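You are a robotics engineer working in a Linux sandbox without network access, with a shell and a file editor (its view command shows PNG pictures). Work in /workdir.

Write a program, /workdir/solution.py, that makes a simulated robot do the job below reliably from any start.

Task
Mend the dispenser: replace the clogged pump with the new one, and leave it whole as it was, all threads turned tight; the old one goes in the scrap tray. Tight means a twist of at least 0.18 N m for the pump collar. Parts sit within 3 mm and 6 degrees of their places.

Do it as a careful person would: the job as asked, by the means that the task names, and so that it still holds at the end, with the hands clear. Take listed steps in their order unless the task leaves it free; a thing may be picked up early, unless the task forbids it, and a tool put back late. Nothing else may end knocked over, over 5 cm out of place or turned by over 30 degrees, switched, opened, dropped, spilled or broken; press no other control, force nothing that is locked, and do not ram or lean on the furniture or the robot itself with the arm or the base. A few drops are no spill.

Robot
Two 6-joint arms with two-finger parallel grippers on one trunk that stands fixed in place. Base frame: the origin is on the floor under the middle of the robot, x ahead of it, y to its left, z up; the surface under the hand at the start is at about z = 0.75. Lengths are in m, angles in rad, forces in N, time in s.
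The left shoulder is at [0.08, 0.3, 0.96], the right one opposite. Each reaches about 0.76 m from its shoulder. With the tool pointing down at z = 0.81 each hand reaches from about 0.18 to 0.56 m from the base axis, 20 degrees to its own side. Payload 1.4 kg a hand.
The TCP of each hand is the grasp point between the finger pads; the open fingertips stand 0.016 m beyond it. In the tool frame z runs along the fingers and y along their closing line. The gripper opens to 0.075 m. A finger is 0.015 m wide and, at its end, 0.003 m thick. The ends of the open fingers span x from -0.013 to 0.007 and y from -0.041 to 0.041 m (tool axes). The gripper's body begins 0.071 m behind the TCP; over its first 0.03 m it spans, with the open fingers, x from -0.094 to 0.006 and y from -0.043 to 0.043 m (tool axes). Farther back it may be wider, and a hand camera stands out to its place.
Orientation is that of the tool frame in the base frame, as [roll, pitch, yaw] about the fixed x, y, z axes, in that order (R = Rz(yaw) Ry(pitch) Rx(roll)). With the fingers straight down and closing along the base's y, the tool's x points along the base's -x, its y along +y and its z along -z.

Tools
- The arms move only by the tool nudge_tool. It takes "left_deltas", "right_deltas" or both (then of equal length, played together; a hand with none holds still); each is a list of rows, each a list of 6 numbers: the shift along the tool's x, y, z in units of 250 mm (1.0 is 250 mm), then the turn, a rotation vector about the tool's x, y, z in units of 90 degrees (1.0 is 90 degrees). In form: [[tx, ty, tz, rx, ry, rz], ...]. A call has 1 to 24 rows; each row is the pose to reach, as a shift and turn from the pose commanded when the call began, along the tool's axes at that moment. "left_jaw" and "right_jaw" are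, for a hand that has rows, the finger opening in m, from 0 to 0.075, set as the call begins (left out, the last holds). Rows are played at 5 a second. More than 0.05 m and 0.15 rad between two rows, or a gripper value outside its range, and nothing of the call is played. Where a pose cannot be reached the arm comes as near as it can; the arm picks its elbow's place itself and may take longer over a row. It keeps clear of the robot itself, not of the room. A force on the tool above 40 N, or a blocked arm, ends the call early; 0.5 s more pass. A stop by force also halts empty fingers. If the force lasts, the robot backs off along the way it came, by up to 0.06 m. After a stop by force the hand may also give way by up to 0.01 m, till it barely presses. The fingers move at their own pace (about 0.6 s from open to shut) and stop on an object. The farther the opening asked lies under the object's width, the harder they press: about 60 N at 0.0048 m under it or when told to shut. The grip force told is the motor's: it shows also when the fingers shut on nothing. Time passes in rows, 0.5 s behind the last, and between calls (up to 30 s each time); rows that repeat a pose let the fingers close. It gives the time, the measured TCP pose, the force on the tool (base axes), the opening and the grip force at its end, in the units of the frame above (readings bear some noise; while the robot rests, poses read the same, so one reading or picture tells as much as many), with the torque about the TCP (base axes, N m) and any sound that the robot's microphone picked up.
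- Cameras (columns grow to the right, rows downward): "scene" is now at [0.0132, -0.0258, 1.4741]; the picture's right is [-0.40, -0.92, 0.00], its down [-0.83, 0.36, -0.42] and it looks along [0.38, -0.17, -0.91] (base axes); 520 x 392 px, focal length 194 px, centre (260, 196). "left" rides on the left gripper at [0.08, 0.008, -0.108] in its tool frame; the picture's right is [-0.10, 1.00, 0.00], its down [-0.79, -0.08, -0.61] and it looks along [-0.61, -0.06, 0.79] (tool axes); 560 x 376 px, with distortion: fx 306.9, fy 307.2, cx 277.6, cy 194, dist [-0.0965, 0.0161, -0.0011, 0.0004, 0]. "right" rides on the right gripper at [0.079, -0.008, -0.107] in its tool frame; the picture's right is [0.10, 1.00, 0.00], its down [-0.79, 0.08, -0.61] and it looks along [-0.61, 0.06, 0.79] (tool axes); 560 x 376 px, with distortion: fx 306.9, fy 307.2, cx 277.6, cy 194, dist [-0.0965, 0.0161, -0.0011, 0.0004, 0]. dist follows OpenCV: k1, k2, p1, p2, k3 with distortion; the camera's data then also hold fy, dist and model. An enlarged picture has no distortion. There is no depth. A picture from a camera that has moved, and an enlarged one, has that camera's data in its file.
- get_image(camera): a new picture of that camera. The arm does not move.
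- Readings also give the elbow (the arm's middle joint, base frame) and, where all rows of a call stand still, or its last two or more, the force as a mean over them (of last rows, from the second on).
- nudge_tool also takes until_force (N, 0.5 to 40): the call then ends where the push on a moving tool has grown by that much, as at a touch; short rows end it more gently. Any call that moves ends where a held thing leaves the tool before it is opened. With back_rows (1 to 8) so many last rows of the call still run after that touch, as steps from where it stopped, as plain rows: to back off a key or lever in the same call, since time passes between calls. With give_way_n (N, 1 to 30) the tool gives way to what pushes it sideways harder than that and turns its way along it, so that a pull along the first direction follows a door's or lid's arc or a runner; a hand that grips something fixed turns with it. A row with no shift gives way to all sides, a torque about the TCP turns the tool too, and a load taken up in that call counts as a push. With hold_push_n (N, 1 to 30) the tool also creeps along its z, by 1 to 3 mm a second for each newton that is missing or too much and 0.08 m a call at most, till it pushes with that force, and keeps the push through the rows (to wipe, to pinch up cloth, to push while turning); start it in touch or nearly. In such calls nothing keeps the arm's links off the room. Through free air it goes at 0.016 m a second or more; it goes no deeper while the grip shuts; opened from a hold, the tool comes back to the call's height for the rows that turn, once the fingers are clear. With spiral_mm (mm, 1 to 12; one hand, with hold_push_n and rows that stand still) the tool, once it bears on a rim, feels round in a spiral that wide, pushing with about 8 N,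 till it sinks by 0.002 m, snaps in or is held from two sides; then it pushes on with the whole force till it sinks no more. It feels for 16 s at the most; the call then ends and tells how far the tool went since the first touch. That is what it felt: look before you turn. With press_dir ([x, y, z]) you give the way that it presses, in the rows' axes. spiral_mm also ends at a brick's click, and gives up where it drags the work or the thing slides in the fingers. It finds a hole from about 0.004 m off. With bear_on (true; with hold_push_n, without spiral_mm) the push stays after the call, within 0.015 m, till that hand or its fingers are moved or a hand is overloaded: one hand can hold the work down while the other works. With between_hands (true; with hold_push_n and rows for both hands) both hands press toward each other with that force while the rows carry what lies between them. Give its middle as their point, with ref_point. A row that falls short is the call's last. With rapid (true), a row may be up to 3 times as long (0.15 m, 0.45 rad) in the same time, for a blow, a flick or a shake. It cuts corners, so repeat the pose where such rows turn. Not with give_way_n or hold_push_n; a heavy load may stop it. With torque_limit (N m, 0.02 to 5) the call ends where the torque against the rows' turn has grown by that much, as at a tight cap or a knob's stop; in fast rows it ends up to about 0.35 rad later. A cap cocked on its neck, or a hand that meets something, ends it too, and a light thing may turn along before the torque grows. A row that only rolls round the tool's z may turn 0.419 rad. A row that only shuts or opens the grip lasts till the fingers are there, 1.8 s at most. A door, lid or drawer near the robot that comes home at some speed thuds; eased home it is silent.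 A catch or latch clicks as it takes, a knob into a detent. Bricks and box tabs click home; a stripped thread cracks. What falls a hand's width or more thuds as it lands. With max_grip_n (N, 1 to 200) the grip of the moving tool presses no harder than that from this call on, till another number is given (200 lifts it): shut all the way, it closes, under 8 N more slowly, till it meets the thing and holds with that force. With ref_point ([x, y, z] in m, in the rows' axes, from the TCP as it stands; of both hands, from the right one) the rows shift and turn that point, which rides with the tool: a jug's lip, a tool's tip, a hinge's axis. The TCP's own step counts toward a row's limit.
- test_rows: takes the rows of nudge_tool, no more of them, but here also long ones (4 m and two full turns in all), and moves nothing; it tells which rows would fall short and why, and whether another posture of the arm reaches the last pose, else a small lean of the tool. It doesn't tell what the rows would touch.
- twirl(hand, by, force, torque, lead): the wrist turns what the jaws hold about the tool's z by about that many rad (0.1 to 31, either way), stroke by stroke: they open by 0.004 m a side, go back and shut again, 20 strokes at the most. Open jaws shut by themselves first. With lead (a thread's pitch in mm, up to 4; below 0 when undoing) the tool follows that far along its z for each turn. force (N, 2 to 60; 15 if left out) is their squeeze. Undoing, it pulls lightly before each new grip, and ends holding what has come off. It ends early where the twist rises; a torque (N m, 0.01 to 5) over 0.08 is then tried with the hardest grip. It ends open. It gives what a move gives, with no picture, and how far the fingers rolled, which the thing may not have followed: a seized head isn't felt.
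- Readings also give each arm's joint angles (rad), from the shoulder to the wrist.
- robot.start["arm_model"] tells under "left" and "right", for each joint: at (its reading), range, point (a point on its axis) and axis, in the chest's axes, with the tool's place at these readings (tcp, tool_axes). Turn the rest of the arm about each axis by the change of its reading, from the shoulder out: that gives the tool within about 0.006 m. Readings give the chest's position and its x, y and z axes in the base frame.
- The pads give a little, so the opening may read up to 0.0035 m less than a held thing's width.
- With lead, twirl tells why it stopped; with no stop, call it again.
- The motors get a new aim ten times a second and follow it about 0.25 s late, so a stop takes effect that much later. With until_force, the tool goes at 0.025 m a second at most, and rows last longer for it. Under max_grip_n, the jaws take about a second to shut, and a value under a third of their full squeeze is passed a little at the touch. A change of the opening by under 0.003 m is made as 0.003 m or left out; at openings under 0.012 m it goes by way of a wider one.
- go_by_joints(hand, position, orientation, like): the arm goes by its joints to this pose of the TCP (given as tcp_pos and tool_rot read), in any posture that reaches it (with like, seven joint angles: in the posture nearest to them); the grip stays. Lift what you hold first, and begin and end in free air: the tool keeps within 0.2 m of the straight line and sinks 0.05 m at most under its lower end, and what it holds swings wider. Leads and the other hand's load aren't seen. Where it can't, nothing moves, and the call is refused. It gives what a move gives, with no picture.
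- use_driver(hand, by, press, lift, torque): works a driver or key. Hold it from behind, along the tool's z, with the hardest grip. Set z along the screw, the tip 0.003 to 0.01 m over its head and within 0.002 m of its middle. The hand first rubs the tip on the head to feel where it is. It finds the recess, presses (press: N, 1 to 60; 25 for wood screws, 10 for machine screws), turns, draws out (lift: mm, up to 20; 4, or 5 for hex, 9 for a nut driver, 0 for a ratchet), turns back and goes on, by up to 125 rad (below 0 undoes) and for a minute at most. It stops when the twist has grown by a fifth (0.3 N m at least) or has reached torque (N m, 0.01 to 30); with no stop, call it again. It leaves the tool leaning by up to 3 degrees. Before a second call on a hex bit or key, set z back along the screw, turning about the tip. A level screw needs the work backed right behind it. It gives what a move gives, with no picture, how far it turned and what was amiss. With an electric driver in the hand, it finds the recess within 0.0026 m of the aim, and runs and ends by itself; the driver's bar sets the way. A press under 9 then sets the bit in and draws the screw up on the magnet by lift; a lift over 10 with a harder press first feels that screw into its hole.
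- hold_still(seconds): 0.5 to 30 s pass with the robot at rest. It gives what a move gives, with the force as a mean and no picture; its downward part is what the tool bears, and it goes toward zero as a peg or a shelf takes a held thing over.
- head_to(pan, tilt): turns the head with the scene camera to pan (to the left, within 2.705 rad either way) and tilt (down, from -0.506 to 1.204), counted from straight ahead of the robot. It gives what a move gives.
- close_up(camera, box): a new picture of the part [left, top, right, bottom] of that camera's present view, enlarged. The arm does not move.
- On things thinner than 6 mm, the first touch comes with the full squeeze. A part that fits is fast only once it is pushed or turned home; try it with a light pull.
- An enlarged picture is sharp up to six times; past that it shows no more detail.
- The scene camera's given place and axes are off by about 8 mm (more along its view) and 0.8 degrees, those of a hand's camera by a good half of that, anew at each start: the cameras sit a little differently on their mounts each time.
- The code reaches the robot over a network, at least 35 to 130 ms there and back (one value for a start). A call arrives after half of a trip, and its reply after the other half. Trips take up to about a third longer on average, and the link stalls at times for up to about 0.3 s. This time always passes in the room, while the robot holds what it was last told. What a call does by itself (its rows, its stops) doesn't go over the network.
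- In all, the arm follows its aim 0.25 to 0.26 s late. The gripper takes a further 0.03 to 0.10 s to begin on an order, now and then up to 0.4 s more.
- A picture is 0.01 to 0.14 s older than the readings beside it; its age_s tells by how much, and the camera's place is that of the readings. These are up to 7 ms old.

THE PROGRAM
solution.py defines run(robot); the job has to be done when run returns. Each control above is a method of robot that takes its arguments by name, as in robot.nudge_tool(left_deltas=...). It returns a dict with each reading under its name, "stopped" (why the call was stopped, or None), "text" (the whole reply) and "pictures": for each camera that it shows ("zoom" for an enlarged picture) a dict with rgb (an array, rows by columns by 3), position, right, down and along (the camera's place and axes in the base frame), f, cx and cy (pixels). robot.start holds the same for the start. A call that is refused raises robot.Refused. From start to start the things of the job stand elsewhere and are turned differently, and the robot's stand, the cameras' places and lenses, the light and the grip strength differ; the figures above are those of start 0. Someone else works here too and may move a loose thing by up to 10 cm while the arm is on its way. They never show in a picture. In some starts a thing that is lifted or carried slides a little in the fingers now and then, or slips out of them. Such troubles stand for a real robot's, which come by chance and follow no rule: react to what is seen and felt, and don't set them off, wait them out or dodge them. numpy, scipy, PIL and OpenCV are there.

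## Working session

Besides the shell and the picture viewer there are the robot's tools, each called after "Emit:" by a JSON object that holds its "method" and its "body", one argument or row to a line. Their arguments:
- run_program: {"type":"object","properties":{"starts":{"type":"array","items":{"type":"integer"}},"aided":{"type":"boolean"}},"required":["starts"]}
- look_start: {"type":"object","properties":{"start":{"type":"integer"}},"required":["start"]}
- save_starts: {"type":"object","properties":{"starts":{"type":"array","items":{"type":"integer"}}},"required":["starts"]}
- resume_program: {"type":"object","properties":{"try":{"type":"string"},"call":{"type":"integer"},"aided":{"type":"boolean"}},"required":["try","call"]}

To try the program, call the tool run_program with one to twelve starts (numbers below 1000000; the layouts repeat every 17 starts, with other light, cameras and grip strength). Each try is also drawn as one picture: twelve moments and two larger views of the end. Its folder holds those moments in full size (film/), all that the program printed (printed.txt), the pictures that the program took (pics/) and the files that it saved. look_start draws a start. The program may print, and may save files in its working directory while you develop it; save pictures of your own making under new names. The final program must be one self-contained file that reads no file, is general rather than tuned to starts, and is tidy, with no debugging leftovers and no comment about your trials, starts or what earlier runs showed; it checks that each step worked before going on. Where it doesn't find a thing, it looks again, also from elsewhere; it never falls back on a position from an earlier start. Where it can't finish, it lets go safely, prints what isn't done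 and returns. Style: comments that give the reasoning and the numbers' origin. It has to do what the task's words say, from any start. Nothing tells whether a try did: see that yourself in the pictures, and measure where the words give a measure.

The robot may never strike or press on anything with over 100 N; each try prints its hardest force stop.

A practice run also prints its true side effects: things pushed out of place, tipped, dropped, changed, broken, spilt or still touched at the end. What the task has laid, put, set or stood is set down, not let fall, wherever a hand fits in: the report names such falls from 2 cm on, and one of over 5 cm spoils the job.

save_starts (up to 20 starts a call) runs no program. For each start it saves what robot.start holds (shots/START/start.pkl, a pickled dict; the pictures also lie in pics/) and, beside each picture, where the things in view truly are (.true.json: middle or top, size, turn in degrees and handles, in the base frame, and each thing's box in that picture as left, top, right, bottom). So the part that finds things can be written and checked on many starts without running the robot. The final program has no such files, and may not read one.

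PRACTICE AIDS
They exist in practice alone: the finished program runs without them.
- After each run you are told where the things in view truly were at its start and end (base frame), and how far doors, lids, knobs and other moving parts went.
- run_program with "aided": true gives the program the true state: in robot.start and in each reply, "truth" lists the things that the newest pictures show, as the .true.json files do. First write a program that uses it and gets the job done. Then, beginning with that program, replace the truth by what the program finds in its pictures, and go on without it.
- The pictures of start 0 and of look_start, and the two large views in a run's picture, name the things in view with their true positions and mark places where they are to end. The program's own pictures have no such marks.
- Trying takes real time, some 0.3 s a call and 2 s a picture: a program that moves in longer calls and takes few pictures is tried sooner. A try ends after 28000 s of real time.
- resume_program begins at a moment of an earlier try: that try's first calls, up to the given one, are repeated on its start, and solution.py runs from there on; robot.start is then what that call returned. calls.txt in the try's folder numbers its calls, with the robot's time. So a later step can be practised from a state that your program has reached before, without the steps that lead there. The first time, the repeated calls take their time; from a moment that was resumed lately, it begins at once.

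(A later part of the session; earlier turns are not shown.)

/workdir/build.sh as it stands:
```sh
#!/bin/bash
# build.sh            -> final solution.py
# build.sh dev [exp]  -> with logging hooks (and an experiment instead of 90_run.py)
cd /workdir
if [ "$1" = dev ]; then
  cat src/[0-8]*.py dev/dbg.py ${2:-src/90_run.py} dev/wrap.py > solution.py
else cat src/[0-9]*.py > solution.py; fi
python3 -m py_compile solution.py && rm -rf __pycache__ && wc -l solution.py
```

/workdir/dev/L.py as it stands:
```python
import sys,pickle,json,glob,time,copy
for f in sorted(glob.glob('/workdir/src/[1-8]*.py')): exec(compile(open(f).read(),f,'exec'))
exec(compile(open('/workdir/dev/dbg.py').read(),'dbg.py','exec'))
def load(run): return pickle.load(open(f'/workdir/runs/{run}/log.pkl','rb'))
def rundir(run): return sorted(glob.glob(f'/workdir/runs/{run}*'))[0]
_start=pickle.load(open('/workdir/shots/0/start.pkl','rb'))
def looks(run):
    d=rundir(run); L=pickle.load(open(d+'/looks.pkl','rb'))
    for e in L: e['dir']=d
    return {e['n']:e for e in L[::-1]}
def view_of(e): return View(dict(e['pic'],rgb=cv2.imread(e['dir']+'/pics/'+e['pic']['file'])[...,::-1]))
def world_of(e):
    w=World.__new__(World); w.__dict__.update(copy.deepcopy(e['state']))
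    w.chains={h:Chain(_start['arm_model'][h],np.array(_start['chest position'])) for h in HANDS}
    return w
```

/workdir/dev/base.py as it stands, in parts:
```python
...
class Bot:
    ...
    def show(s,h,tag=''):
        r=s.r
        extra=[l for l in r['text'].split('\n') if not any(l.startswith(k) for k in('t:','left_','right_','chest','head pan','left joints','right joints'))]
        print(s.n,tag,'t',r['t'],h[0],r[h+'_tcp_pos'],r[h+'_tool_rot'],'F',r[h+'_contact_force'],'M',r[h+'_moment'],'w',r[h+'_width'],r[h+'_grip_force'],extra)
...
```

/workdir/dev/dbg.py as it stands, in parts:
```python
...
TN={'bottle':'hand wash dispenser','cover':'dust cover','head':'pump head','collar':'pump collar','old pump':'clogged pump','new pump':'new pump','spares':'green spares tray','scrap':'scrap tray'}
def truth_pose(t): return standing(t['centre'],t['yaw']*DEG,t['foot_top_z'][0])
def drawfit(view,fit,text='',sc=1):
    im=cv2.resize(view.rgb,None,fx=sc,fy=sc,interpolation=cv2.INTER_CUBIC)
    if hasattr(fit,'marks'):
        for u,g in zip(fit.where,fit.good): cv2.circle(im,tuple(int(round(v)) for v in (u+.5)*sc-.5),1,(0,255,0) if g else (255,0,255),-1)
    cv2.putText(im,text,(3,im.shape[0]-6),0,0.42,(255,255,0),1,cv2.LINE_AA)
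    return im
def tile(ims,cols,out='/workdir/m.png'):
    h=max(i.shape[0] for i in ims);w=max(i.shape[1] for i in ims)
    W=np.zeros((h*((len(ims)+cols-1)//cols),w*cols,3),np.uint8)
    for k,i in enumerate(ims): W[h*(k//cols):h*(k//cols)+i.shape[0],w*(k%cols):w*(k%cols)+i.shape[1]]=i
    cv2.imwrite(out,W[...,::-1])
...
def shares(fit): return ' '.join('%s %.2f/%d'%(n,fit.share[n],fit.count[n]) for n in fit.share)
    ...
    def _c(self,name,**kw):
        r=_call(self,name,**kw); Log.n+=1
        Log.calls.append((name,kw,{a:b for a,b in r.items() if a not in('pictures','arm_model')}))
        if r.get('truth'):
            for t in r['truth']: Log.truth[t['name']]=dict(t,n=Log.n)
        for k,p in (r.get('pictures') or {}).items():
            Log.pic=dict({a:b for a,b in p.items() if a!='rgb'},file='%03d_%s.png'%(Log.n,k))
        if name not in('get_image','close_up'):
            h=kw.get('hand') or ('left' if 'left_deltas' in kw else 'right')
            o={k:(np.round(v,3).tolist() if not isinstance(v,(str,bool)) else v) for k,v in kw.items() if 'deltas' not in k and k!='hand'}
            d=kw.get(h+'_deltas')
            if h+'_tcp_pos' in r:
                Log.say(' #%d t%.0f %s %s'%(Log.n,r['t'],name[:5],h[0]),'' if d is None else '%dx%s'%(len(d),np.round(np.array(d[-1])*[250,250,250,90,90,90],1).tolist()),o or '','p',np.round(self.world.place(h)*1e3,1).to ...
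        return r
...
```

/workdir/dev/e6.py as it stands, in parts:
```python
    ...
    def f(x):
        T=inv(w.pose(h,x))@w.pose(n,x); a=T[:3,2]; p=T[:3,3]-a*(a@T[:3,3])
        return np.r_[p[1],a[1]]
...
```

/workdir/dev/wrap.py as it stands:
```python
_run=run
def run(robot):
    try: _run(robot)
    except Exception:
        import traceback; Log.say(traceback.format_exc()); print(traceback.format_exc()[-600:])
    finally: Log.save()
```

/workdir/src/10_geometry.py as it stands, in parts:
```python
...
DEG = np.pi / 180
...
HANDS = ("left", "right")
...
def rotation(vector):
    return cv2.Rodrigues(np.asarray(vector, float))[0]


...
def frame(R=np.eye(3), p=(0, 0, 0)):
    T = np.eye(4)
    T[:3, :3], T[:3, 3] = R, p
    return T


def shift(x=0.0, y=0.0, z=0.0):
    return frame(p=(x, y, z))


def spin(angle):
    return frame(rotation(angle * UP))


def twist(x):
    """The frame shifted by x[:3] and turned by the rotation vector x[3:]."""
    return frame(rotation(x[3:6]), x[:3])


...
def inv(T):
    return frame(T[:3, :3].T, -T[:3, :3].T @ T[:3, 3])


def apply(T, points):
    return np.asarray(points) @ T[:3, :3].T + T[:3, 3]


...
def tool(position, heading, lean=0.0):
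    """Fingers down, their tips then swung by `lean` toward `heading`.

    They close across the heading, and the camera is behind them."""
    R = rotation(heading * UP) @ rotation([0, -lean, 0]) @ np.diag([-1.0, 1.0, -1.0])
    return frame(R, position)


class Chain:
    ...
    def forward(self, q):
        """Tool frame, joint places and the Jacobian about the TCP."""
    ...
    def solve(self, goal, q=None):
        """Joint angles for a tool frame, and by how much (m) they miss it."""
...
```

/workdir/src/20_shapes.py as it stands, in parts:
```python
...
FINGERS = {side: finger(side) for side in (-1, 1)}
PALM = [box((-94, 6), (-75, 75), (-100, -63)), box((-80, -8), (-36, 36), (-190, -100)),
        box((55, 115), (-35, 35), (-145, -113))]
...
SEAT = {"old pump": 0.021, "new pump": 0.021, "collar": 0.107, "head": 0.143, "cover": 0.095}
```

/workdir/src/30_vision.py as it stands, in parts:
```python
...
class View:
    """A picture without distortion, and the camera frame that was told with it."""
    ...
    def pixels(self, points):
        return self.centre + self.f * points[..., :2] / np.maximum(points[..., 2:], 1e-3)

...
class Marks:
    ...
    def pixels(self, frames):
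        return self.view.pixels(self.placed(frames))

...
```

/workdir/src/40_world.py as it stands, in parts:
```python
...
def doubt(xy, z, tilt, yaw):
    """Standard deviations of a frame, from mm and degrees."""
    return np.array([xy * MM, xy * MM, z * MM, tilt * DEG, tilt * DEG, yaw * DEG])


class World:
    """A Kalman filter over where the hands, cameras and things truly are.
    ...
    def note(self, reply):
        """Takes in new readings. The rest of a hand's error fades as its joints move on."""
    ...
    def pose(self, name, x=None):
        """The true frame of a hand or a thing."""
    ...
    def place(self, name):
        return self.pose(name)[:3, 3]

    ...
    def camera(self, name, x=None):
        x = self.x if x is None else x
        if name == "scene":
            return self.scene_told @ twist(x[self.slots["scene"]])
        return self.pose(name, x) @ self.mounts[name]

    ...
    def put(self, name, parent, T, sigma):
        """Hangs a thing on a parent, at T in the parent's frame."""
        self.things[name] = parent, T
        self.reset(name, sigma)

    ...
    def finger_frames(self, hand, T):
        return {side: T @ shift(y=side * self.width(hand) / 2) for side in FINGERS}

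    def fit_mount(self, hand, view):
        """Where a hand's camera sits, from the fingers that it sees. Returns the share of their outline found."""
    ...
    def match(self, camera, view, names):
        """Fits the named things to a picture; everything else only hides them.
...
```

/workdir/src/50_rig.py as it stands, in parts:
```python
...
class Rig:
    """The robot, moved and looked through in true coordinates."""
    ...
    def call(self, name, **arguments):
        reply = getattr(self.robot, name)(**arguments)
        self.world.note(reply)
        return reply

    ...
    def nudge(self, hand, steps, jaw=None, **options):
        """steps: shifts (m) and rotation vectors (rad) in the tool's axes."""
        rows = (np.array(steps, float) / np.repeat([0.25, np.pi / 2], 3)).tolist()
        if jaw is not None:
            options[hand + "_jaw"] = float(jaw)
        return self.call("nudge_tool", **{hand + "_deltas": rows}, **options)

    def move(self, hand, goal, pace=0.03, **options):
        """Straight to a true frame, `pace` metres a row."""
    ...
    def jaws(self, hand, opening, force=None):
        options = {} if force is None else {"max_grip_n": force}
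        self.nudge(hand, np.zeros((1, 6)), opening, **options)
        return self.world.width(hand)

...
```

```bash
cd /workdir && cat > dev/lg.sh <<'E'
#!/bin/bash
# lg.sh RUN FROM TO [grep -v pattern]: compact log lines of calls FROM..TO
awk -v a=$2 -v b=$3 '{if(match($0,/^ #[0-9]+/)){n=substr($0,3,RLENGTH-2)+0}; if(n>=a&&n<=b)print}' /workdir/runs/$1*/log.txt | grep -Ev "${4:-zzzz}" | sed -e 's/, /,/g; s/\.0,/,/g; s/\.0\]/]/g; s/ nudge / /; s/^ *//' | cut -c1-330
E
chmod +x dev/lg.sh; dev/lg.sh 008 28 82 " look "
```

```text
#28 t28 r 1x[-17.8,3.5,3.5,0.1,-2.9,0.9]  p [348.6,56.3,842.6] F [-0.4,-1,-6.9] M [0.05,-0.05,0.07] w 57.8 g 31 
#29 t28 r 1x[-8.3,-0.1,2.3,0.1,-1.3,0.2]  p [352.2,59.3,848.4] F [-1.8,-0.2,-2.1] M [-0.11,0.04,-0.02] w 57.8 g 32 
#30 t29 r 1x[-1.1,0.6,0.1,-0.2,-0.2,0]  p [351.6,60.3,850.6] F [2,2.3,-5.6] M [-0.08,0,-0.06] w 57.8 g 31 
#31 t30 r 1x[1.1,-0.7,0.5,0.4,0.1,-0.2]  p [351.8,60.2,850.2] F [-0.1,-0.6,-4.1] M [0.01,0.06,0] w 57.8 g 31 
= bottle est [359.9,70.8,770.6] yaw -129 tilt 0.4 TRUE(#33) [0.357,0.07,0.829] z [0.768,0.889] yaw -129.0 tilt 1
#34 t32 r 4x[16.7,-1.5,4.9,-0.2,-0.3,0.1]  p [354.2,62.3,836.9] F [-1,-0.4,-2.5] M [-0.07,0.06,0.02] w 57.8 g 31 
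= bottle est [362.8,74.1,758.1] yaw -129 tilt 0.6 TRUE(#35) [0.36,0.072,0.817] z [0.756,0.877] yaw -129.0 tilt 0
#36 t34 r 3x[18.6,2.7,-3.8,-0.7,2.9,0]  p [350.8,62.8,830.1] F [0.3,-0.7,-2.1] M [-0.04,0.03,-0.02] w 57.8 g 31 
= bottle est [358.9,72.9,750.7] yaw -129 tilt 0.1 TRUE(#37) [0.358,0.071,0.811] z [0.75,0.871] yaw -129.0 tilt 0
#38 t35 r 3x[35.5,-5.7,-6.6,1.2,5.5,-0.1]  p [352.2,61.3,828.1] F [-0.6,0.1,3.7] M [-0.19,0.22,-0.03] w 57.8 g 31 
= bottle est [360.6,71.7,748.8] yaw -129 tilt 0.4 TRUE(#39) [0.358,0.072,0.811] z [0.75,0.871] yaw -129.0 tilt 0
#40 t36 r 3x[29.4,1.8,-5.8,-0.4,4.7,0.4]  p [350.3,62.7,827] F [-1.1,-2.2,5.4] M [-0.13,0.04,0] w 57.8 g 31 
= bottle est [359,73.9,747.9] yaw -129 tilt 1.0 TRUE(#41) [0.358,0.072,0.81] z [0.75,0.871] yaw -129.0 tilt 0
#42 t38 r 3x[45.7,-5.1,-10.3,1,7.2,-0.4]  p [351.3,61.7,824.7] F [-0.8,0.7,9.7] M [-0.09,0.19,0.05] w 57.8 g 31 
= bottle est [360.9,74.3,745.9] yaw -129 tilt 2.2 TRUE(#43) [0.358,0.073,0.81] z [0.75,0.871] yaw -129.0 tilt 0
= bottle est [360.7,73.7,750] yaw -129 tilt 0.0 TRUE(#44) [0.359,0.073,0.81] z [0.75,0.871] yaw -129.0 tilt 0
#45 t40 l 7x[-8.5,-189.7,10.7,12.8,0.3,35.5]  p [310.9,113.8,956.5] F [-2.2,1.8,-1.9] M [0.02,0.01,-0.01] w 74.9 g 0 
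#48 t42 l 3x[-54.3,3.3,36.4,-0.2,2.4,0.1]  p [339.6,86.4,962.7] F [-5.4,5.2,7.1] M [-0.24,0.26,-0.17] w 74.9 g 0 
#50 t44 l 1x[-23,4.3,16.6,-0.9,-3.7,-0.9]  p [361.3,71.1,958.8] F [-1.8,1.3,3.1] M [-0.09,-0.09,0.01] w 74.9 g 0 
#51 t44 l 1x[1.4,2.4,8.8,-0.8,-0.2,-0.1]  p [384.6,57.6,943.4] F [-2.2,1.4,6.5] M [-0.2,0.14,-0.16] w 74.9 g 0 
#52 t45 l 1x[20.7,-0.9,-15.6,0,3.7,0.4]  p [370.8,69.6,934.8] F [3.5,-2.1,0.8] M [-0.04,0.02,-0.03] w 74.9 g 0 
#53 t46 l 1x[1.5,-1.7,-16.6,1,0.6,0.4]  p [362.9,76.5,947.6] F [0.6,0.2,-1.2] M [-0.03,-0.06,0.03] w 74.9 g 0 
#54 t47 l 3x[9.9,-3.5,41.5,0.5,-0.6,0.2]  p [373.8,71.9,922.7] F [2.1,2.7,6.2] M [-0.2,0.3,-0.07] w 74.9 g 0 
#56 t48 l 1x[10.6,-8.9,12,1,2.3,-1]  p [373.4,76.2,917.8] F [4.1,3.6,9.8] M [-0.38,0.45,-0.11] w 74.5 g 0 
#57 t49 l 1x[9,-9.1,10,1.1,2.4,-0.2]  p [373,75.5,915] F [3.9,8.4,15.4] M [-0.75,0.72,-0.28] w 74.1 g 0 
#58 t50 l 1x[8.1,-8.2,7.5,1.1,1.9,0.6]  p [371.9,75,914.1] F [3.4,11.1,16.6] M [-0.9,0.76,-0.26] w 74.1 g 0 
#59 t51 l 1x[7.3,-7,7,0.9,1.5,0.6]  p [371.7,74.1,913.1] F [6.9,11.1,21.9] M [-1.03,1.13,-0.31] w 73.7 g 0 
#61 t53 l 1x[0,0,0,0,0,0] {'max_grip_n': 15,'left_jaw': 0.0} p [367,66,908.3] F [5.5,8.9,18.4] M [-0.63,0.81,-0.23] w 52.8 g 11 
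#63 t55 l 2x[-42.1,31.3,-39.8,-4.9,-9.3,-0.6]  p [370.5,70.3,909.1] F [-2.6,3.9,0.2] M [-0.11,-0.03,-0.03] w 52.8 g 11 
= bottle est [364,72.1,750] yaw -130 tilt 0.0 TRUE(#64) [0.365,0.066,0.811] z [0.75,0.871] yaw -131.0 tilt 0
= cover est [366.9,74.2,845.7] yaw -129 tilt 0.6 TRUE(#64) [0.365,0.066,0.884] z [0.845,0.923] yaw -131.0 tilt 0
#65 t56 l 2x[2.2,6.4,-6.5,-1.2,0.2,0]  p [371.1,72.8,909.8] F [3.4,-3.5,-0.6] M [-0.12,0.05,0.03] w 52.8 g 12 heard: pop
= bottle est [364,72.1,750] yaw -130 tilt 0.0 TRUE(#66) [0.365,0.066,0.811] z [0.75,0.871] yaw -131.0 tilt 0
= cover est [367.6,77.1,846.5] yaw -129 tilt 1.1 TRUE(#66) [0.364,0.067,0.884] z [0.845,0.923] yaw -131.0 tilt 0
#67 t57 l 2x[-27.4,-5.7,-14.2,1.4,-5.8,-0.5]  p [376.7,67.8,924] F [-3.9,4,-3.4] M [-0.02,-0.02,0.01] w 52.8 g 11 
= bottle est [364,72.1,750] yaw -130 tilt 0.0 TRUE(#68) [0.365,0.066,0.81] z [0.75,0.871] yaw -131.0 tilt 0
= cover est [374.6,70.7,860.5] yaw -129 tilt 1.7 TRUE(#68) [0.37,0.063,0.899] z [0.86,0.939] yaw -132.0 tilt 1
#69 t59 l 4x[-20.7,0.8,-56.2,-0,0,0]  p [378.7,64.5,989.3] F [-2.7,2.5,-3.3] M [-0.02,-0.02,0.01] w 52.8 g 10 
= bottle est [364,71.9,750] yaw -129 tilt 0.0 TRUE(#72) [0.365,0.066,0.81] z [0.75,0.871] yaw -131.0 tilt 0
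= cover est [377.1,63.2,927.7] yaw -129 tilt 3.4 TRUE(#72) [0.374,0.059,0.966] z [0.926,1.006] yaw -132.0 tilt 2
#73 t62 l 7x[142.3,116.2,-28.6,-8.6,3.9,-23.5]  p [336.3,235.2,963.7] F [2.4,-1.9,1.1] M [0.02,-0.01,0.07] w 52.8 g 11 
#74 t63 l 5x[52.1,3.6,125.1,0.2,1,0.1]  p [334.8,238.2,831] F [-2.2,0.6,0.1] M [0,-0.03,-0.01] w 52.8 g 10 
= cover est [330.9,239.2,767.5] yaw -104 tilt 0.3 TRUE(#75) [0.328,0.239,0.806] z [0.766,0.846] yaw -107.0 tilt 2
#76 t65 l 9x[12,0.6,30.1,-0.2,0.2,-0.1] {'until_force': 4} p [333.6,239.4,814.7] F [0.7,-0.2,0.4] M [-0.01,-0.01,0.02] w 52.8 g 12 stopped in row 7 (left hand): the force on the tool changed by as much as was asked; the commanded pose now lies on the row's line,as far along as the tool got
= cover est [329.8,240,751.4] yaw -104 tilt 0.3 TRUE(#77) [0.327,0.24,0.79] z [0.75,0.83] yaw -107.0 tilt 2
#78 t67 l 1x[0,0,0,0,0,0] {'left_jaw': 0.075} p [333.7,239.3,814.7] F [-1.6,0.2,0.4] M [0.04,0,0.02] w 74.9 g 0 
= cover est [328.8,238.8,750] yaw -104 tilt 0.0 TRUE(#79) [0.326,0.239,0.789] z [0.75,0.828] yaw -107.0 tilt 0
#80 t68 l 3x[-24.2,-0.2,-65.7,0,0.1,-0]  p [334.4,239.4,882.1] F [0.3,-0.3,-1.5] M [0.01,-0.03,0] w 74.9 g 0 
#82 t70 l 3x[-27.2,-0.3,-75.3,0,0,-0]  p [334,239,963.7] F [-2.1,0.8,-0.9] M [-0.03,-0.06,-0.03] w 74.9 g 0 
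HL -39.00560134544335
```

```bash
cd /workdir && dev/lg.sh 008 44 62 "nudge|=" ; dev/lg.sh 008 83 140 " look |= (bottle|old)"; cat > dev/show.py <<'E'
from L import *
# show.py RUN COLS n n n... : re-fit those looks with the present code and draw
L=looks(sys.argv[1]); ims=[]
for a in sys.argv[3:]:
    raw=a.endswith('r'); n=int(a.rstrip('r'))
    if n not in L or raw:
        ims.append(cv2.imread(glob.glob(rundir(sys.argv[1])+'/pics/%03d_*.png'%n)[0])[...,::-1].copy()); cv2.putText(ims[-1],str(n),(3,370),0,.42,(255,255,0),1,cv2.LINE_AA); continue
    e=L[n]; w=world_of(e); v=view_of(e); fit,basis=w.match(e['camera'],v,e['names'])
    ims.append(drawfit(v,fit,'%d z2 %.0f '%(n,fit.z@fit.z)+shares(fit)))
tile(ims,int(sys.argv[2]))
E
cd dev && python3 show.py 008 3 46 47 49 55 60 62
```

```text
#44 look right x1.0 z2 0 bottle 0.65/145 old pump 1.00/5 collar 0.84/32 head 0.75/4 cover 0.93/28
#46 look left x1.2 z2 1 bottle 0.54/129 old pump 0.38/8 collar 0.89/36 head 0.68/41 cover 0.88/101
#47 look left x1.5 z2 0 bottle 0.55/155 old pump 0.60/10 collar 0.80/46 head 0.82/55 cover 0.87/131
#49 look left x1.6 z2 4 bottle 0.61/154 old pump 0.40/5 collar 0.60/55 head 0.82/68 cover 0.83/170
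#55 look left x1.4 z2 9 bottle 0.32/95 old pump 0.60/10 collar 0.42/64 head 0.51/76 cover 0.39/187
#60 look right x1.0 z2 0 bottle 0.05/152 old pump 0.67/3 collar 0.61/31 head 0.20/5 cover 0.15/20
#62 look left x1.4 z2 4 bottle 0.51/112 old pump 0.69/13 collar 0.42/67 head 0.55/85
#83 t71 l 5x[-31.3,-143,18.9,3.2,20.4,27.4]  p [339,94.3,957.8] F [-2.5,2.5,-0.9] M [-0.04,-0.04,-0.01] w 74.9 g 0 
#86 t73 l 2x[-35.9,-2.8,15.2,0.3,-0.1,0.6]  p [345.1,88.4,953.7] F [-5.8,5.5,6.5] M [-0.13,0.29,-0.17] w 74.9 g 0 
#87 t74 l 2x[-28.8,-0.4,12.2,-0.4,-5.5,-0.8]  p [377.3,60.3,933.1] F [-3.2,3.4,5.7] M [-0.19,0.01,-0.13] w 74.9 g 0 
#88 t75 l 1x[15.6,0.7,-5.1,-0.1,2.8,0]  p [376.5,61.6,933.2] F [0.7,2.1,0.9] M [-0.09,-0.04,-0.02] w 74.9 g 0 
#89 t76 l 1x[14.1,0.4,-5.1,0.1,2.8,0.3]  p [371,66.8,932.6] F [2.7,-0.9,0.9] M [-0.08,0.05,0] w 74.9 g 0 
#90 t76 l 1x[6.7,-0.3,-5.3,0.3,1.2,0.3]  p [364.6,73.6,934.1] F [-0.4,1.5,-0.8] M [0,-0.02,0.01] w 74.9 g 0 
#93 t79 l 3x[-3.4,-0.9,23,0.1,-1.1,0.3] {'left_jaw': 0.045} p [362.4,72.1,914.2] F [2.3,-2,0.3] M [0.05,0.01,0.06] w 46.0 g 0 
#95 t81 l 1x[-4.4,1.3,3.4,-0.3,-0.3,-0.2]  p [361.5,72.5,913.3] F [-4.7,3.6,-0.4] M [-0.11,-0.08,-0.04] w 46.0 g 0 
#96 t81 l 1x[-5.1,1.2,3,-0.2,-0.6,-0.2]  p [362,72.4,913.2] F [-2.4,2.9,3.9] M [-0.2,-0.06,-0.07] w 46.0 g 0 
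#97 t82 l 1x[-4.6,0.8,3,-0.2,-0.9,-0.1]  p [361.9,70.8,913.3] F [-4.9,4.4,2.3] M [-0.23,-0.08,-0.09] w 46.0 g 0 
#98 t83 l 1x[-3.7,2.2,3.2,-0.2,-0.5,-0.5]  p [364.2,70.7,912.9] F [-0.2,-0.8,6.4] M [-0.29,-0.05,-0.07] w 46.0 g 0 
#99 t85 l 1x[0,0,0,0,0,0] {'max_grip_n': 25,'left_jaw': 0.0} p [376.1,63.8,901] F [0.9,0.2,1.6] M [-0.03,0.03,0] w 19.8 g 22 
#101 t87 l 2x[-3.8,3.2,-8.8,-0.6,-1.6,-0]  p [375.2,64.5,903.1] F [0.2,0,-0.3] M [0,0.01,0] w 19.8 g 22 
= head est [366.8,71.2,894.9] yaw -129 tilt 0.2 TRUE(#102) [0.364,0.068,0.906] z [0.895,0.917] yaw -133.0 tilt 0
#103 t88 l 2x[-2.9,1,-8.7,-0.2,-1.4,-0]  p [375.5,64.1,912.3] F [-1.6,0.9,-0.7] M [-0.03,0.05,0.03] w 19.4 g 21 
= head est [367.3,70.7,903.9] yaw -129 tilt 1.4 TRUE(#104) [0.364,0.069,0.915] z [0.904,0.926] yaw -132.0 tilt 1
#105 t89 l 2x[-0.3,0.3,-19.9,0,-0,-0]  p [381.3,61.7,932.7] F [1.7,-1.7,-0.1] M [-0.02,0.03,0.03] w 19.4 g 21 
= head est [373.2,66.6,924.1] yaw -129 tilt 3.1 TRUE(#108) [0.37,0.065,0.935] z [0.923,0.947] yaw -132.0 tilt 3
#109 t91 l 5x[63.5,27.5,-5.8,-1.3,3.6,-39]  p [353.5,121.8,941.9] F [-2.2,1.1,-1.3] M [-0.07,-0.04,-0.02] w 19.4 g 21 
#110 t93 l 7x[25.5,206.4,11.9,1.3,1.3,-0.3]  p [328.5,332.4,938.5] F [1.1,-0.8,0.5] M [0.01,0,0.03] w 19.4 g 21 
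#111 t95 l 6x[-1.6,-4.7,164.2,0.2,-0,0.4]  p [330.3,330.4,774] F [1.4,0,0.5] M [0.02,0.06,0.04] w 19.4 g 21 
= head est [320.2,329.9,765.8] yaw -90 tilt 0.2 TRUE(#112) [0.315,0.333,0.775] z [0.764,0.787] yaw -93.0 tilt 1
#113 t97 l 8x[0.1,-0,30.6,-0.2,-0.1,-0.3] {'until_force': 4} p [330.3,329.5,769.3] F [-0.2,0.9,-0.4] M [-0.01,0.01,0.01] w 19.4 g 21 stopped in row 4 (left hand): the force on the tool changed by as much as was asked; the commanded pose now lies on the row's line,as far along as the tool got
= head est [320.3,329.5,760.9] yaw -90 tilt 0.3 TRUE(#114) [0.315,0.333,0.77] z [0.759,0.782] yaw -93.0 tilt 1
#115 t98 l 1x[0,0,0,0,0,0] {'left_jaw': 0.05} p [330.6,324.8,769.5] F [-0.1,-1.4,1.3] M [0.07,-0.02,0.02] w 50.2 g 0 
= head est [322.9,325,750] yaw -90 tilt 0.0 TRUE(#116) [0.315,0.332,0.761] z [0.75,0.772] yaw -93.0 tilt 0
#117 t99 l 2x[0.4,-0.4,-49,-0,0.1,-0]  p [330.7,326.1,811.4] F [1,-0.3,-1.1] M [-0.01,-0.05,0.02] w 50.5 g 0 
#119 t101 l 5x[-0.2,-0.8,-128.3,0,0.2,-0]  p [332.1,324.3,942.5] F [-1.2,-0.5,-1.7] M [-0.03,-0.04,0] w 50.5 g 0 
#120 t103 l 8x[-13.6,-234.8,5.5,-1.7,1,38] {'left_jaw': 0.06} p [344.9,89.8,939.6] F [-1.3,3.1,-0.3] M [-0.02,0.04,-0.02] w 60.4 g 0 
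#122 t104 l 2x[-31.3,-3.7,20.8,0.5,-0.2,0.5]  p [364.9,70.8,916.5] F [-3.4,2.6,-0.5] M [-0.05,-0.07,-0.04] w 60.4 g 0 
#123 t105 l 1x[-3,0.2,-0.6,0.4,-0.7,0]  p [365.6,71.3,916.5] F [-2.5,2.4,-0.7] M [-0.01,-0.03,-0.02] w 60.4 g 0 
#124 t106 l 1x[-2.8,-0.6,-0.5,0.3,-0.8,0]  p [366.5,70.6,917.1] F [1,-0.6,0.9] M [0.01,0.04,-0.02] w 60.4 g 0 
#125 t107 l 1x[-1.7,-0.5,0,-0.1,-0.4,-0.1]  p [366.3,69.7,916.7] F [-1.9,0.7,0.3] M [-0.04,0.03,-0.08] w 60.4 g 0 
#127 t109 l 4x[-2.5,0.1,39.8,-0.1,-0.2,-0.4]  p [367.2,67,911.4] F [3,1.7,13.9] M [-0.73,0.19,-0.19] w 60.0 g 0 
#129 t110 l 2x[1.7,2,33.7,-1.6,2.4,-0.9]  p [367.5,66.5,909.7] F [-2,5.8,24.5] M [-1.32,0.24,-0.35] w 60.0 g 0 
#130 t111 l 2x[1.9,2.7,32.2,-1.5,2.3,-0.7]  p [370,66.5,898.3] F [-5.4,10.2,34.2] M [-2.12,-0.06,-0.63] w 60.0 g 0 
#131 t112 l 1x[3.4,0.8,21.2,-1.3,1.4,-0.2]  p [365.1,69.5,908.7] F [0.9,-0.6,1.2] M [0.01,0.07,-0.03] w 60.4 g 0 stops so far: 1,the hardest at 44 N | stopped in row 1 (left hand): the force on the tool passed its limit at 44 N (the readings are from after the stop) (hand on the other arm); the commanded pose is now the measured
#133 t171 twirl l  {'by': -3,'force': 25,'torque': 1,'lead': -3} p [372.2,65.4,894.8] F [0.5,0,0.5] M [0.04,0.05,-0.06] w 23.6 g 23 stops so far: 1,the hardest at 44 N | fingers rolled: -1.745 | strokes: 2 | stopped: the grip shut on nothing
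= collar est [367.6,68.9,857] yaw -129 tilt 0.1 TRUE(#134) [0.371,0.061,0.868] z [0.857,0.879] yaw -128.0 tilt 2
#135 t174 twirl l  {'by': -3,'force': 25,'torque': 1,'lead': -3} p [372.2,65.5,894.8] F [0.1,-0.2,1.3] M [0.08,0.03,-0.03] w 23.6 g 22 stops so far: 1,the hardest at 44 N | fingers rolled: 0.0 | strokes: 0 | stopped: the jaws are shut,and hold nothing
= collar est [367.6,68.9,857] yaw -129 tilt 0.1 TRUE(#136) [0.371,0.061,0.868] z [0.857,0.879] yaw -128.0 tilt 2
#137 t176 twirl l  {'by': -3,'force': 25,'torque': 1,'lead': -3} p [372.2,65.5,894.7] F [-0.1,-0.7,1.3] M [0.15,0.04,-0.02] w 23.6 g 23 stops so far: 1,the hardest at 44 N | fingers rolled: 0.0 | strokes: 0 | stopped: the jaws are shut,and hold nothing
= collar est [367.6,68.9,857] yaw -129 tilt 0.1 TRUE(#138) [0.371,0.061,0.868] z [0.857,0.879] yaw -128.0 tilt 2
#139 t178 twirl l  {'by': -3,'force': 25,'torque': 1,'lead': -3} p [372.1,65.5,894.7] F [1.1,-0.1,0.2] M [0.09,0.04,-0.01] w 23.6 g 22 stops so far: 1,the hardest at 44 N | fingers rolled: 0.0 | strokes: 0 | stopped: the jaws are shut,and hold nothing
= collar est [367.6,68.9,857] yaw -129 tilt 0.1 TRUE(#140) [0.371,0.061,0.868] z [0.857,0.879] yaw -128.0 tilt 2[ WARN:0@0.237] global loadsave.cpp:275 findDecoder imread_('/workdir/runs/008_start6/pics/046_zoom.png'): can't open/read file: check file path/integrity
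Traceback (most recent call last):
  File "/workdir/dev/show.py", line 8, in <module>
    e=L[n]; w=world_of(e); v=view_of(e); fit,basis=w.match(e['camera'],v,e['names'])
                             ~~~~~~~^^^
  File "/workdir/dev/L.py", line 11, in view_of
    def view_of(e): return View(dict(e['pic'],rgb=cv2.imread(e['dir']+'/pics/'+e['pic']['file'])[...,::-1]))
                                                  ~~~~~~~~~~~~~~~~~~~~~~~~~~~~~~~~~~~~~~~~~~~~~~^^^^^^^^^^
TypeError: 'NoneType' object is not subscriptable
```

View /workdir/m.png

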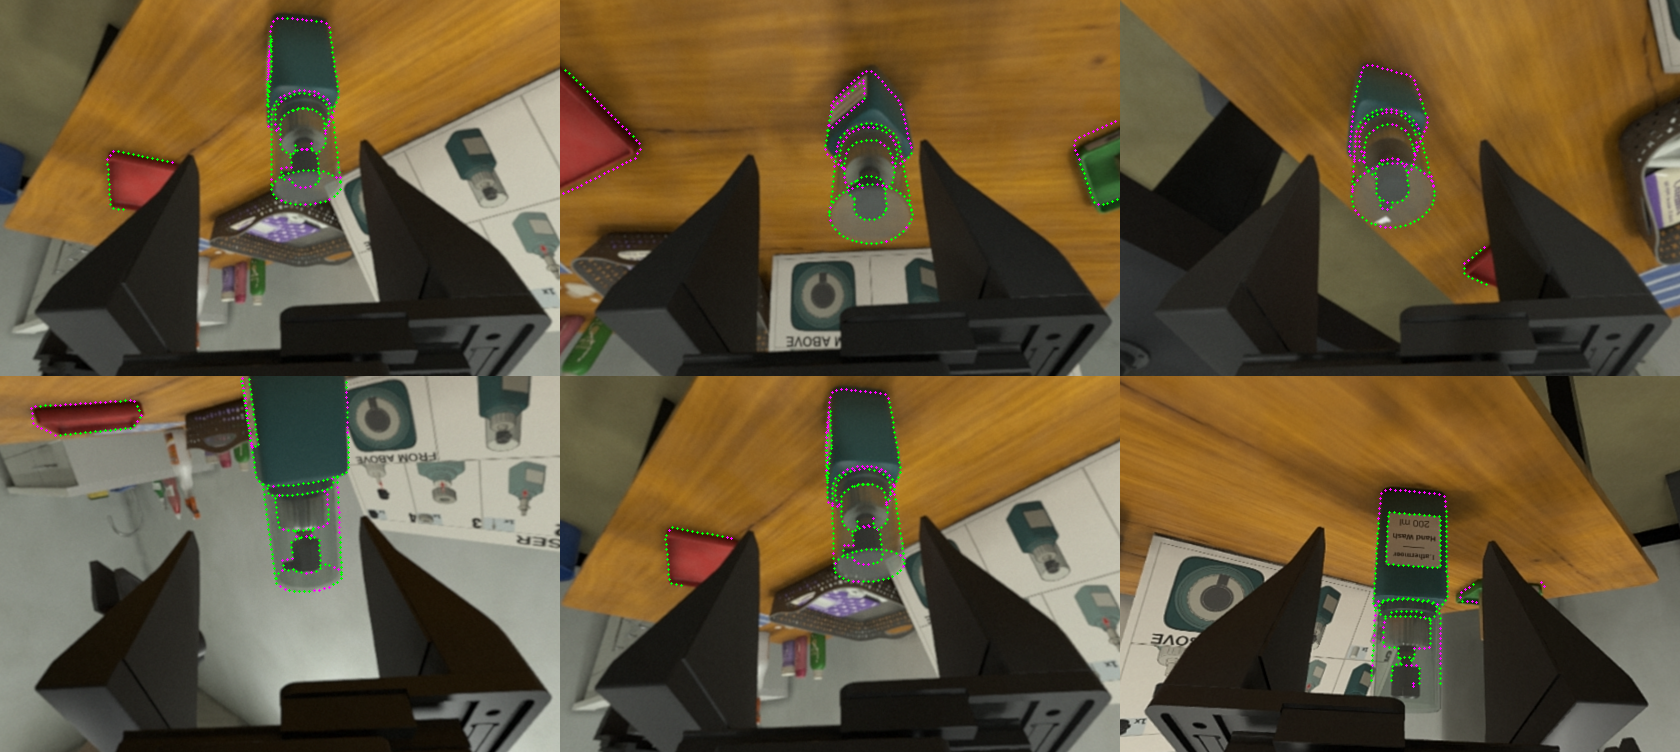

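```bash
cd /workdir && ls runs/008_start6/pics | grep png | tr '\n' ' ' | cut -c1-900; echo; cat runs/008_start6/calls.txt | wc -l; ls runs/008_start6/film; python3 -c "
from PIL import Image
print(Image.open('runs/008_start6/film/'+sorted(__import__('os').listdir('runs/008_start6/film'))[5]).size)"
```

```text
000_left.png 000_right.png 000_scene.png 007_zoom.png 008_zoom.png 011_right.png 016_right.png 021_right.png 028_right.png 030_right.png 037_right.png 038_zoom.png 041_right.png 043_right.png 045_right.png 047_right.png 050_right.png 051_right.png 053_zoom.png 054_zoom.png 056_zoom.png 063_zoom.png 069_right.png 071_zoom.png 074_left.png 076_left.png 078_left.png 080_zoom.png 081_zoom.png 082_right.png 086_zoom.png 088_zoom.png 090_zoom.png 093_zoom.png 096_zoom.png 097_zoom.png 104_zoom.png 105_zoom.png 108_zoom.png 115_zoom.png 117_left.png 120_left.png 122_zoom.png 123_zoom.png 124_zoom.png 129_zoom.png 131_zoom.png 133_zoom.png 136_zoom.png 139_zoom.png 145_zoom.png 147_zoom.png 152_zoom.png 155_zoom.png 157_zoom.png 159_zoom.png 161_zoom.png 

140
00_0s.png
01_11s.png
02_22s.png
03_32s.png
04_44s.png
05_55s.png
06_67s.png
07_77s.png
08_88s.png
09_99s.png
10_110s.png
11_178s.png
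(640, 400)
```

```bash
cd /workdir && cat >> dev/L.py <<'E'
def calls(run): return pickle.load(open(rundir(run)+'/calls.pkl','rb'))
_files={}
def picfile(d,n):
    if d not in _files:
        C=pickle.load(open(d+'/calls.pkl','rb')); ns=[i+1 for i,c in enumerate(C) if c[0] in('get_image','close_up')]
        F=sorted((f for f in glob.glob(d+'/pics/*.png') if '/000_' not in f),key=lambda f:int(f.split('/')[-1].split('_')[0]))
        if len(F)!=len(ns): print('pics',len(F),'calls',len(ns))
        _files[d]=dict(zip(ns,F))
    return _files[d][n]
def view_of(e): return View(dict(e['pic'],rgb=cv2.imread(picfile(e['dir'],e['n']))[...,::-1]))
E
sed -i "s|cv2.imread(glob.glob(rundir(sys.argv\[1\])+'/pics/%03d_\*.png'%n)\[0\])|cv2.imread(picfile(rundir(sys.argv[1]),n))|" dev/show.py; cd dev && python3 show.py 008 3 47r 60r 92r 106r 107r 108r 126r 128r 132r && echo ok
```

```text
ok
```

View /workdir/m.png

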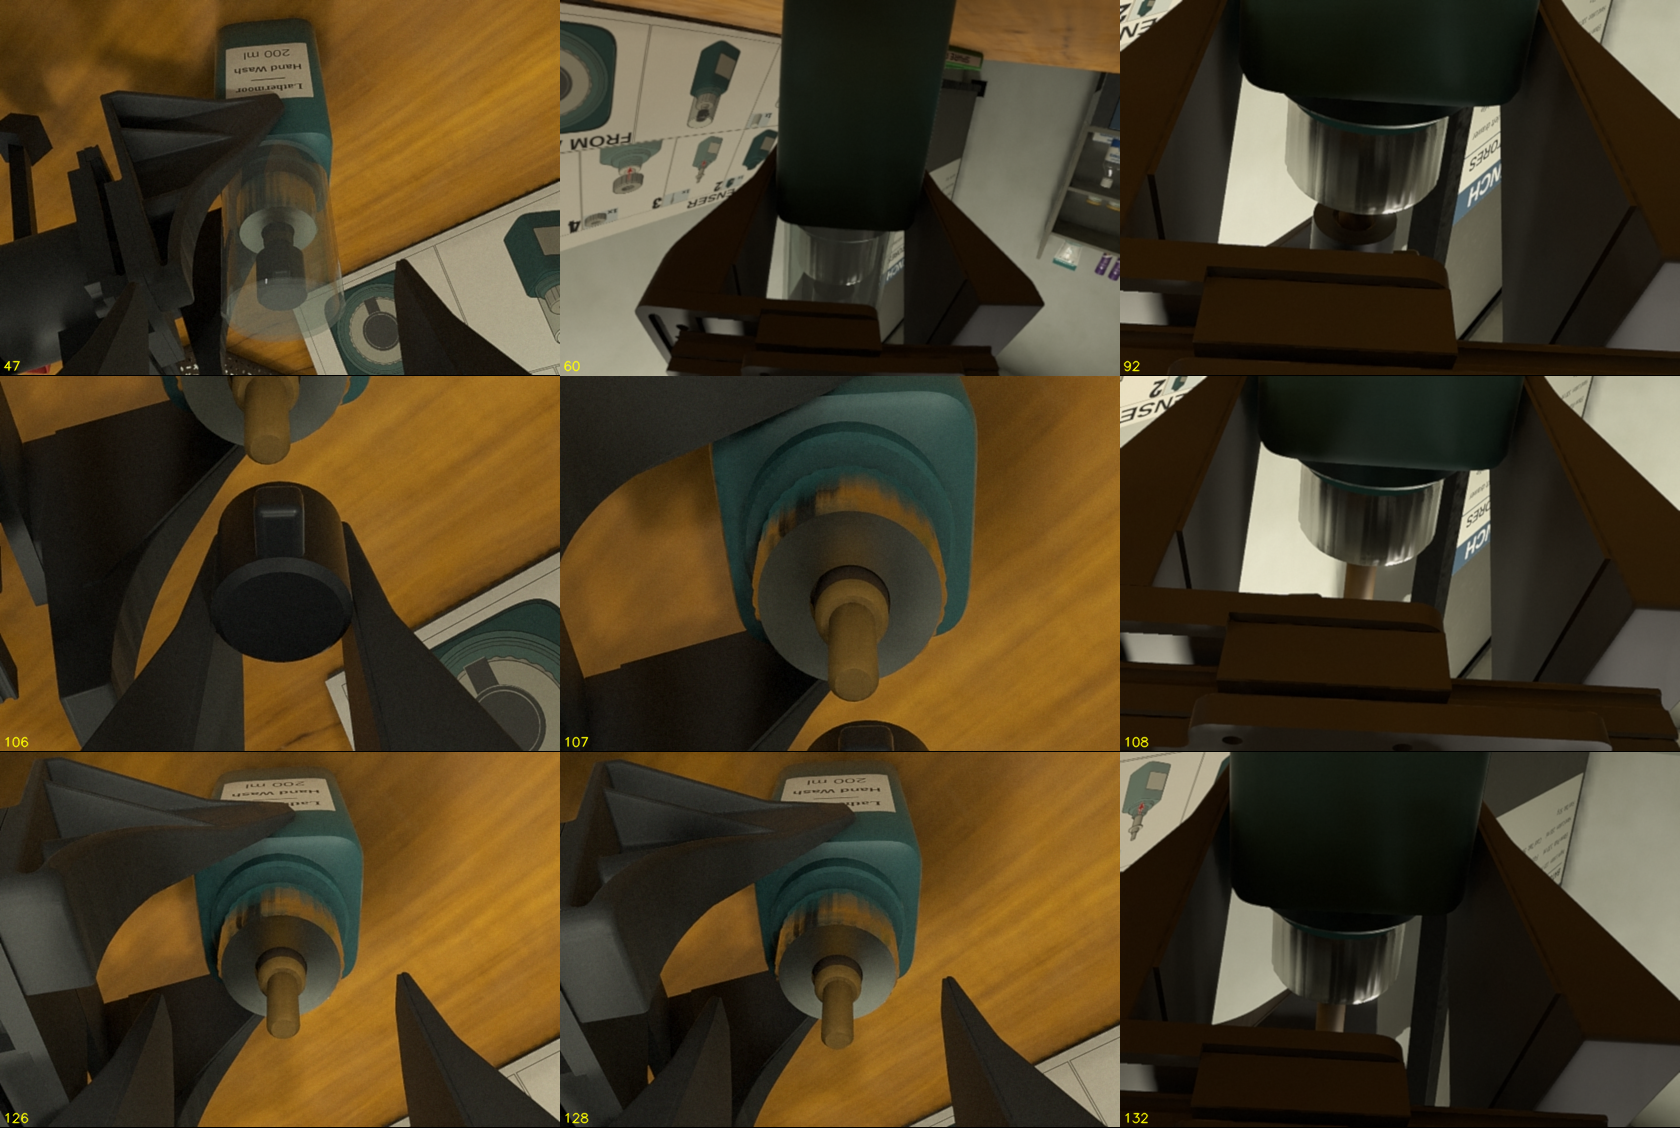

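```bash
cd /workdir/dev && cat > k1.py <<'E'
from L import *
C=calls('008'); w=World(pickle.load(open('../shots/6/start.pkl','rb')))
for mode in('cmd','meas'):
  X=[];Y=[]
  for h in HANDS:
    w.note(pickle.load(open('../shots/6/start.pkl','rb'))); cmd=w.read[h].copy(); ch=w.chains[h]; prev=None
    for i,(name,kw,r) in enumerate(C):
        if name!='nudge_tool': continue
        before=w.read[h].copy(); w.note(r)
        if h+'_deltas' not in kw: continue
        if r['stopped']: cmd=w.read[h].copy(); prev=None; continue
        d=np.array(kw[h+'_deltas'][-1])*np.repeat([.25,np.pi/2],3)
        if mode=='cmd': cmd=cmd@twist(d)
        else: R=before[:3,:3]; cmd=frame(rotation(R@d[3:])@cmd[:3,:3],cmd[:3,3]+R@d[:3])
        qc,e=ch.solve(cmd,w.q[h]); qm,_=ch.solve(w.read[h],w.q[h]); J=ch.forward(qm)[2]
        tau=J.T@np.r_[r[h+'_contact_force'],r[h+'_moment']]; cur=(qm-qc,tau)
        if prev is not None and e<1e-3: X.append(cur[0]-prev[0]); Y.append(cur[1]-prev[1])
        prev=cur
  X=np.array(X);Y=np.array(Y); c=(X*Y).sum(0)/(Y*Y).sum(0); K=(X*Y).sum(0)/(X*X).sum(0)
  print(mode,len(X),'K',K,1/c,'res',(Y-X*K).std(0),'sd',Y.std(0))
E
python3 k1.py; cat > e7.py <<'E'
def run(robot):
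    g=Rig(robot); w=g.world; T={t['name']:t for t in robot.start['truth']}
    for h in HANDS: w.fit_mount(h,g.full[h])
    for n in('bottle','spares','scrap'): w.put(n,None,truth_pose(T[TN[n]]),doubt(2,.3,.1,2))
    for n in('old pump','collar','head','cover'): w.put(n,'bottle',shift(z=SEAT[n]),doubt(.01,.01,.01,.01))
    for h,sg in(('left',1),('right',-1)):
        p=w.place(h); g.move(h,tool([p[0],p[1],.96],0,5*DEG)); g.move(h,tool([.30,.3*sg,.96],0,20*DEG))
    def pic(c):
        v=View(g.call('get_image',camera=c)['pictures'][c]); w.match(c,v,['bottle'])
    g.move('right',tool([.42,-.12,.98],0,70*DEG))
    g.move('left',tool([.33,.08,.96],-80*DEG,45*DEG)); pic('left')
    g.move('left',tool([.30,.05,.96],-80*DEG,50*DEG)); pic('left')
    g.move('left',tool([.40,.05,1.02],-90*DEG,30*DEG)); pic('left')
    g.move('left',tool([.33,.15,.96],-80*DEG,45*DEG))
    g.move('right',tool([.42,-.12,.98],0,70*DEG)@spin(-np.pi/2))
    g.move('left',tool([.33,.10,.96],-80*DEG,45*DEG)); pic('left')
    g.move('left',tool([.33,.15,.96],-80*DEG,45*DEG))
    g.move('right',tool([.42,-.12,.98],0,70*DEG)@spin(np.pi/2))
    g.move('left',tool([.33,.12,.96],-80*DEG,45*DEG)); pic('left')
    g.jaws('right',.02); pic('left')
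E
cd .. && ./build.sh dev dev/e7.py
```

```text
cmd 75 K [61.34 65.3  61.96 13.14  8.34  8.52] [103.51  99.9  173.7   48.56  33.83  19.29] res [0.38 0.92 1.17 0.74 0.18 0.08] sd [0.6  1.55 1.45 0.87 0.21 0.1 ]
meas 75 K [62.41 54.77 45.48 13.    8.47  7.51] [112.88  85.77 229.69  49.19  30.21  18.55] res [0.4  0.94 1.31 0.75 0.18 0.08] sd [0.6  1.55 1.45 0.87 0.21 0.1 ]
822 solution.py
```

Emit:
{"method": "run_program", "body": {
  "starts": [6],
  "aided": true
}}

```text
start 6: the program ran to its end; ended at 25 s after 21 calls; force stops 0; side effects: none; picture: runs/009_start6/film.png
truly, at the start (base frame, m): hand wash dispenser middle [0.408, 0.053, 0.81], turned -99.0 degrees; new pump middle [0.451, 0.292, 0.826], turned -67.0 degrees; pump head middle [0.404, 0.054, 0.904], turned -99.0 degrees; pump collar middle [0.408, 0.053, 0.867], turned -99.0 degrees; dust cover middle [0.408, 0.053, 0.884], turned -99.0 degrees; disp scrap top [0.37, -0.369, 0.754], turned -59.0 degrees; green spares tray middle [0.451, 0.292, 0.793], turned -67.0 degrees; scrap tray middle [0.37, -0.369, 0.759], turned -59.0 degrees; crumpled wet wipe middle [0.644, -0.276, 0.762], its own corners [[0.578, -0.237, 0.778], [0.61, -0.313, 0.753], [0.68, -0.33, 0.77], [0.669, -0.233, 0.753]], 54% lying open; fresh wet wipe middle [0.69, -0.391, 0.76], its own corners [[0.614, -0.372, 0.76], [0.615, -0.41, 0.76], [0.765, -0.41, 0.76], [0.764, -0.372, 0.76]], 65% lying open; pack of wet wipes middle [0.69, -0.392, 0.759]; leaflet middle [0.678, 0.12, 0.883], turned -93.0 degrees; plastic basket middle [0.723, -0.343, 0.788], turned -90.0 degrees; folded wet wipe middle [0.758, -0.27, 0.755], its own corners [[0.725, -0.232, 0.753], [0.724, -0.232, 0.753], [0.725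, -0.233, 0.754], [0.726, -0.232, 0.754]], 27% lying open
truly, at the end (base frame, m): hand wash dispenser middle [0.408, 0.053, 0.81], turned -99.0 degrees; new pump middle [0.451, 0.292, 0.826], turned -67.0 degrees; pump head middle [0.404, 0.054, 0.904], turned -99.0 degrees; pump collar middle [0.408, 0.053, 0.867], turned -99.0 degrees; dust cover middle [0.408, 0.053, 0.884], turned -99.0 degrees; clogged pump middle [0.408, 0.053, 0.839], turned -99.0 degrees; disp scrap top [0.37, -0.369, 0.754], turned -59.0 degrees; green spares tray middle [0.451, 0.292, 0.793], turned -67.0 degrees; scrap tray middle [0.37, -0.369, 0.759], turned -59.0 degrees; crumpled wet wipe middle [0.644, -0.276, 0.762], its own corners [[0.578, -0.237, 0.778], [0.61, -0.313, 0.753], [0.68, -0.33, 0.77], [0.669, -0.233, 0.753]], 54% lying open; leaflet middle [0.678, 0.12, 0.883], turned -93.0 degrees; plastic basket middle [0.723, -0.343, 0.788], turned -90.0 degrees; folded wet wipe middle [0.758, -0.27, 0.755], its own corners [[0.725, -0.232, 0.753], [0.724, -0.232, 0.753], [0.725, -0.233, 0.754], [0.726, -0.232, 0.754]], 27% lying open; fresh wet wipe middle [0.69, -0.391, 0.76], its own corners [[0.614, -0.372, 0.76], [0.615, -0.41, 0.76], [0.765, -0.41, 0.76], [0.764, -0.372, 0.76]], 65% lying open; pack of wet wipes middle [0.69, -0.392, 0.759]
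```

```bash
cd /workdir/dev && cat > h1.py <<'E'
from L import *
L=looks('009'); ims=[]
for n in sorted(L):
    e=L[n]; w=world_of(e); v=view_of(e); eye=inv(w.camera('left')); T=eye@w.pose('right')
    im=np.clip((v.rgb/255.)**.55*255,0,255).astype(np.uint8).copy()
    for s,F in [(s,T) for s in PALM]+[(s,F) for side,F in w.finger_frames('right',T).items() for s in FINGERS[side]]:
        P=apply(F,s.points)
        if P[:,2].min()<.01: continue
        u=v.pixels(P); cv2.polylines(im,[cv2.convexHull(u.astype(np.float32)).round().astype(np.int32)],True,(0,255,0) if s in PALM else (255,255,0),1)
    ims.append(im)
tile(ims,3)
E
python3 h1.py && echo ok
```

```text
ok
```

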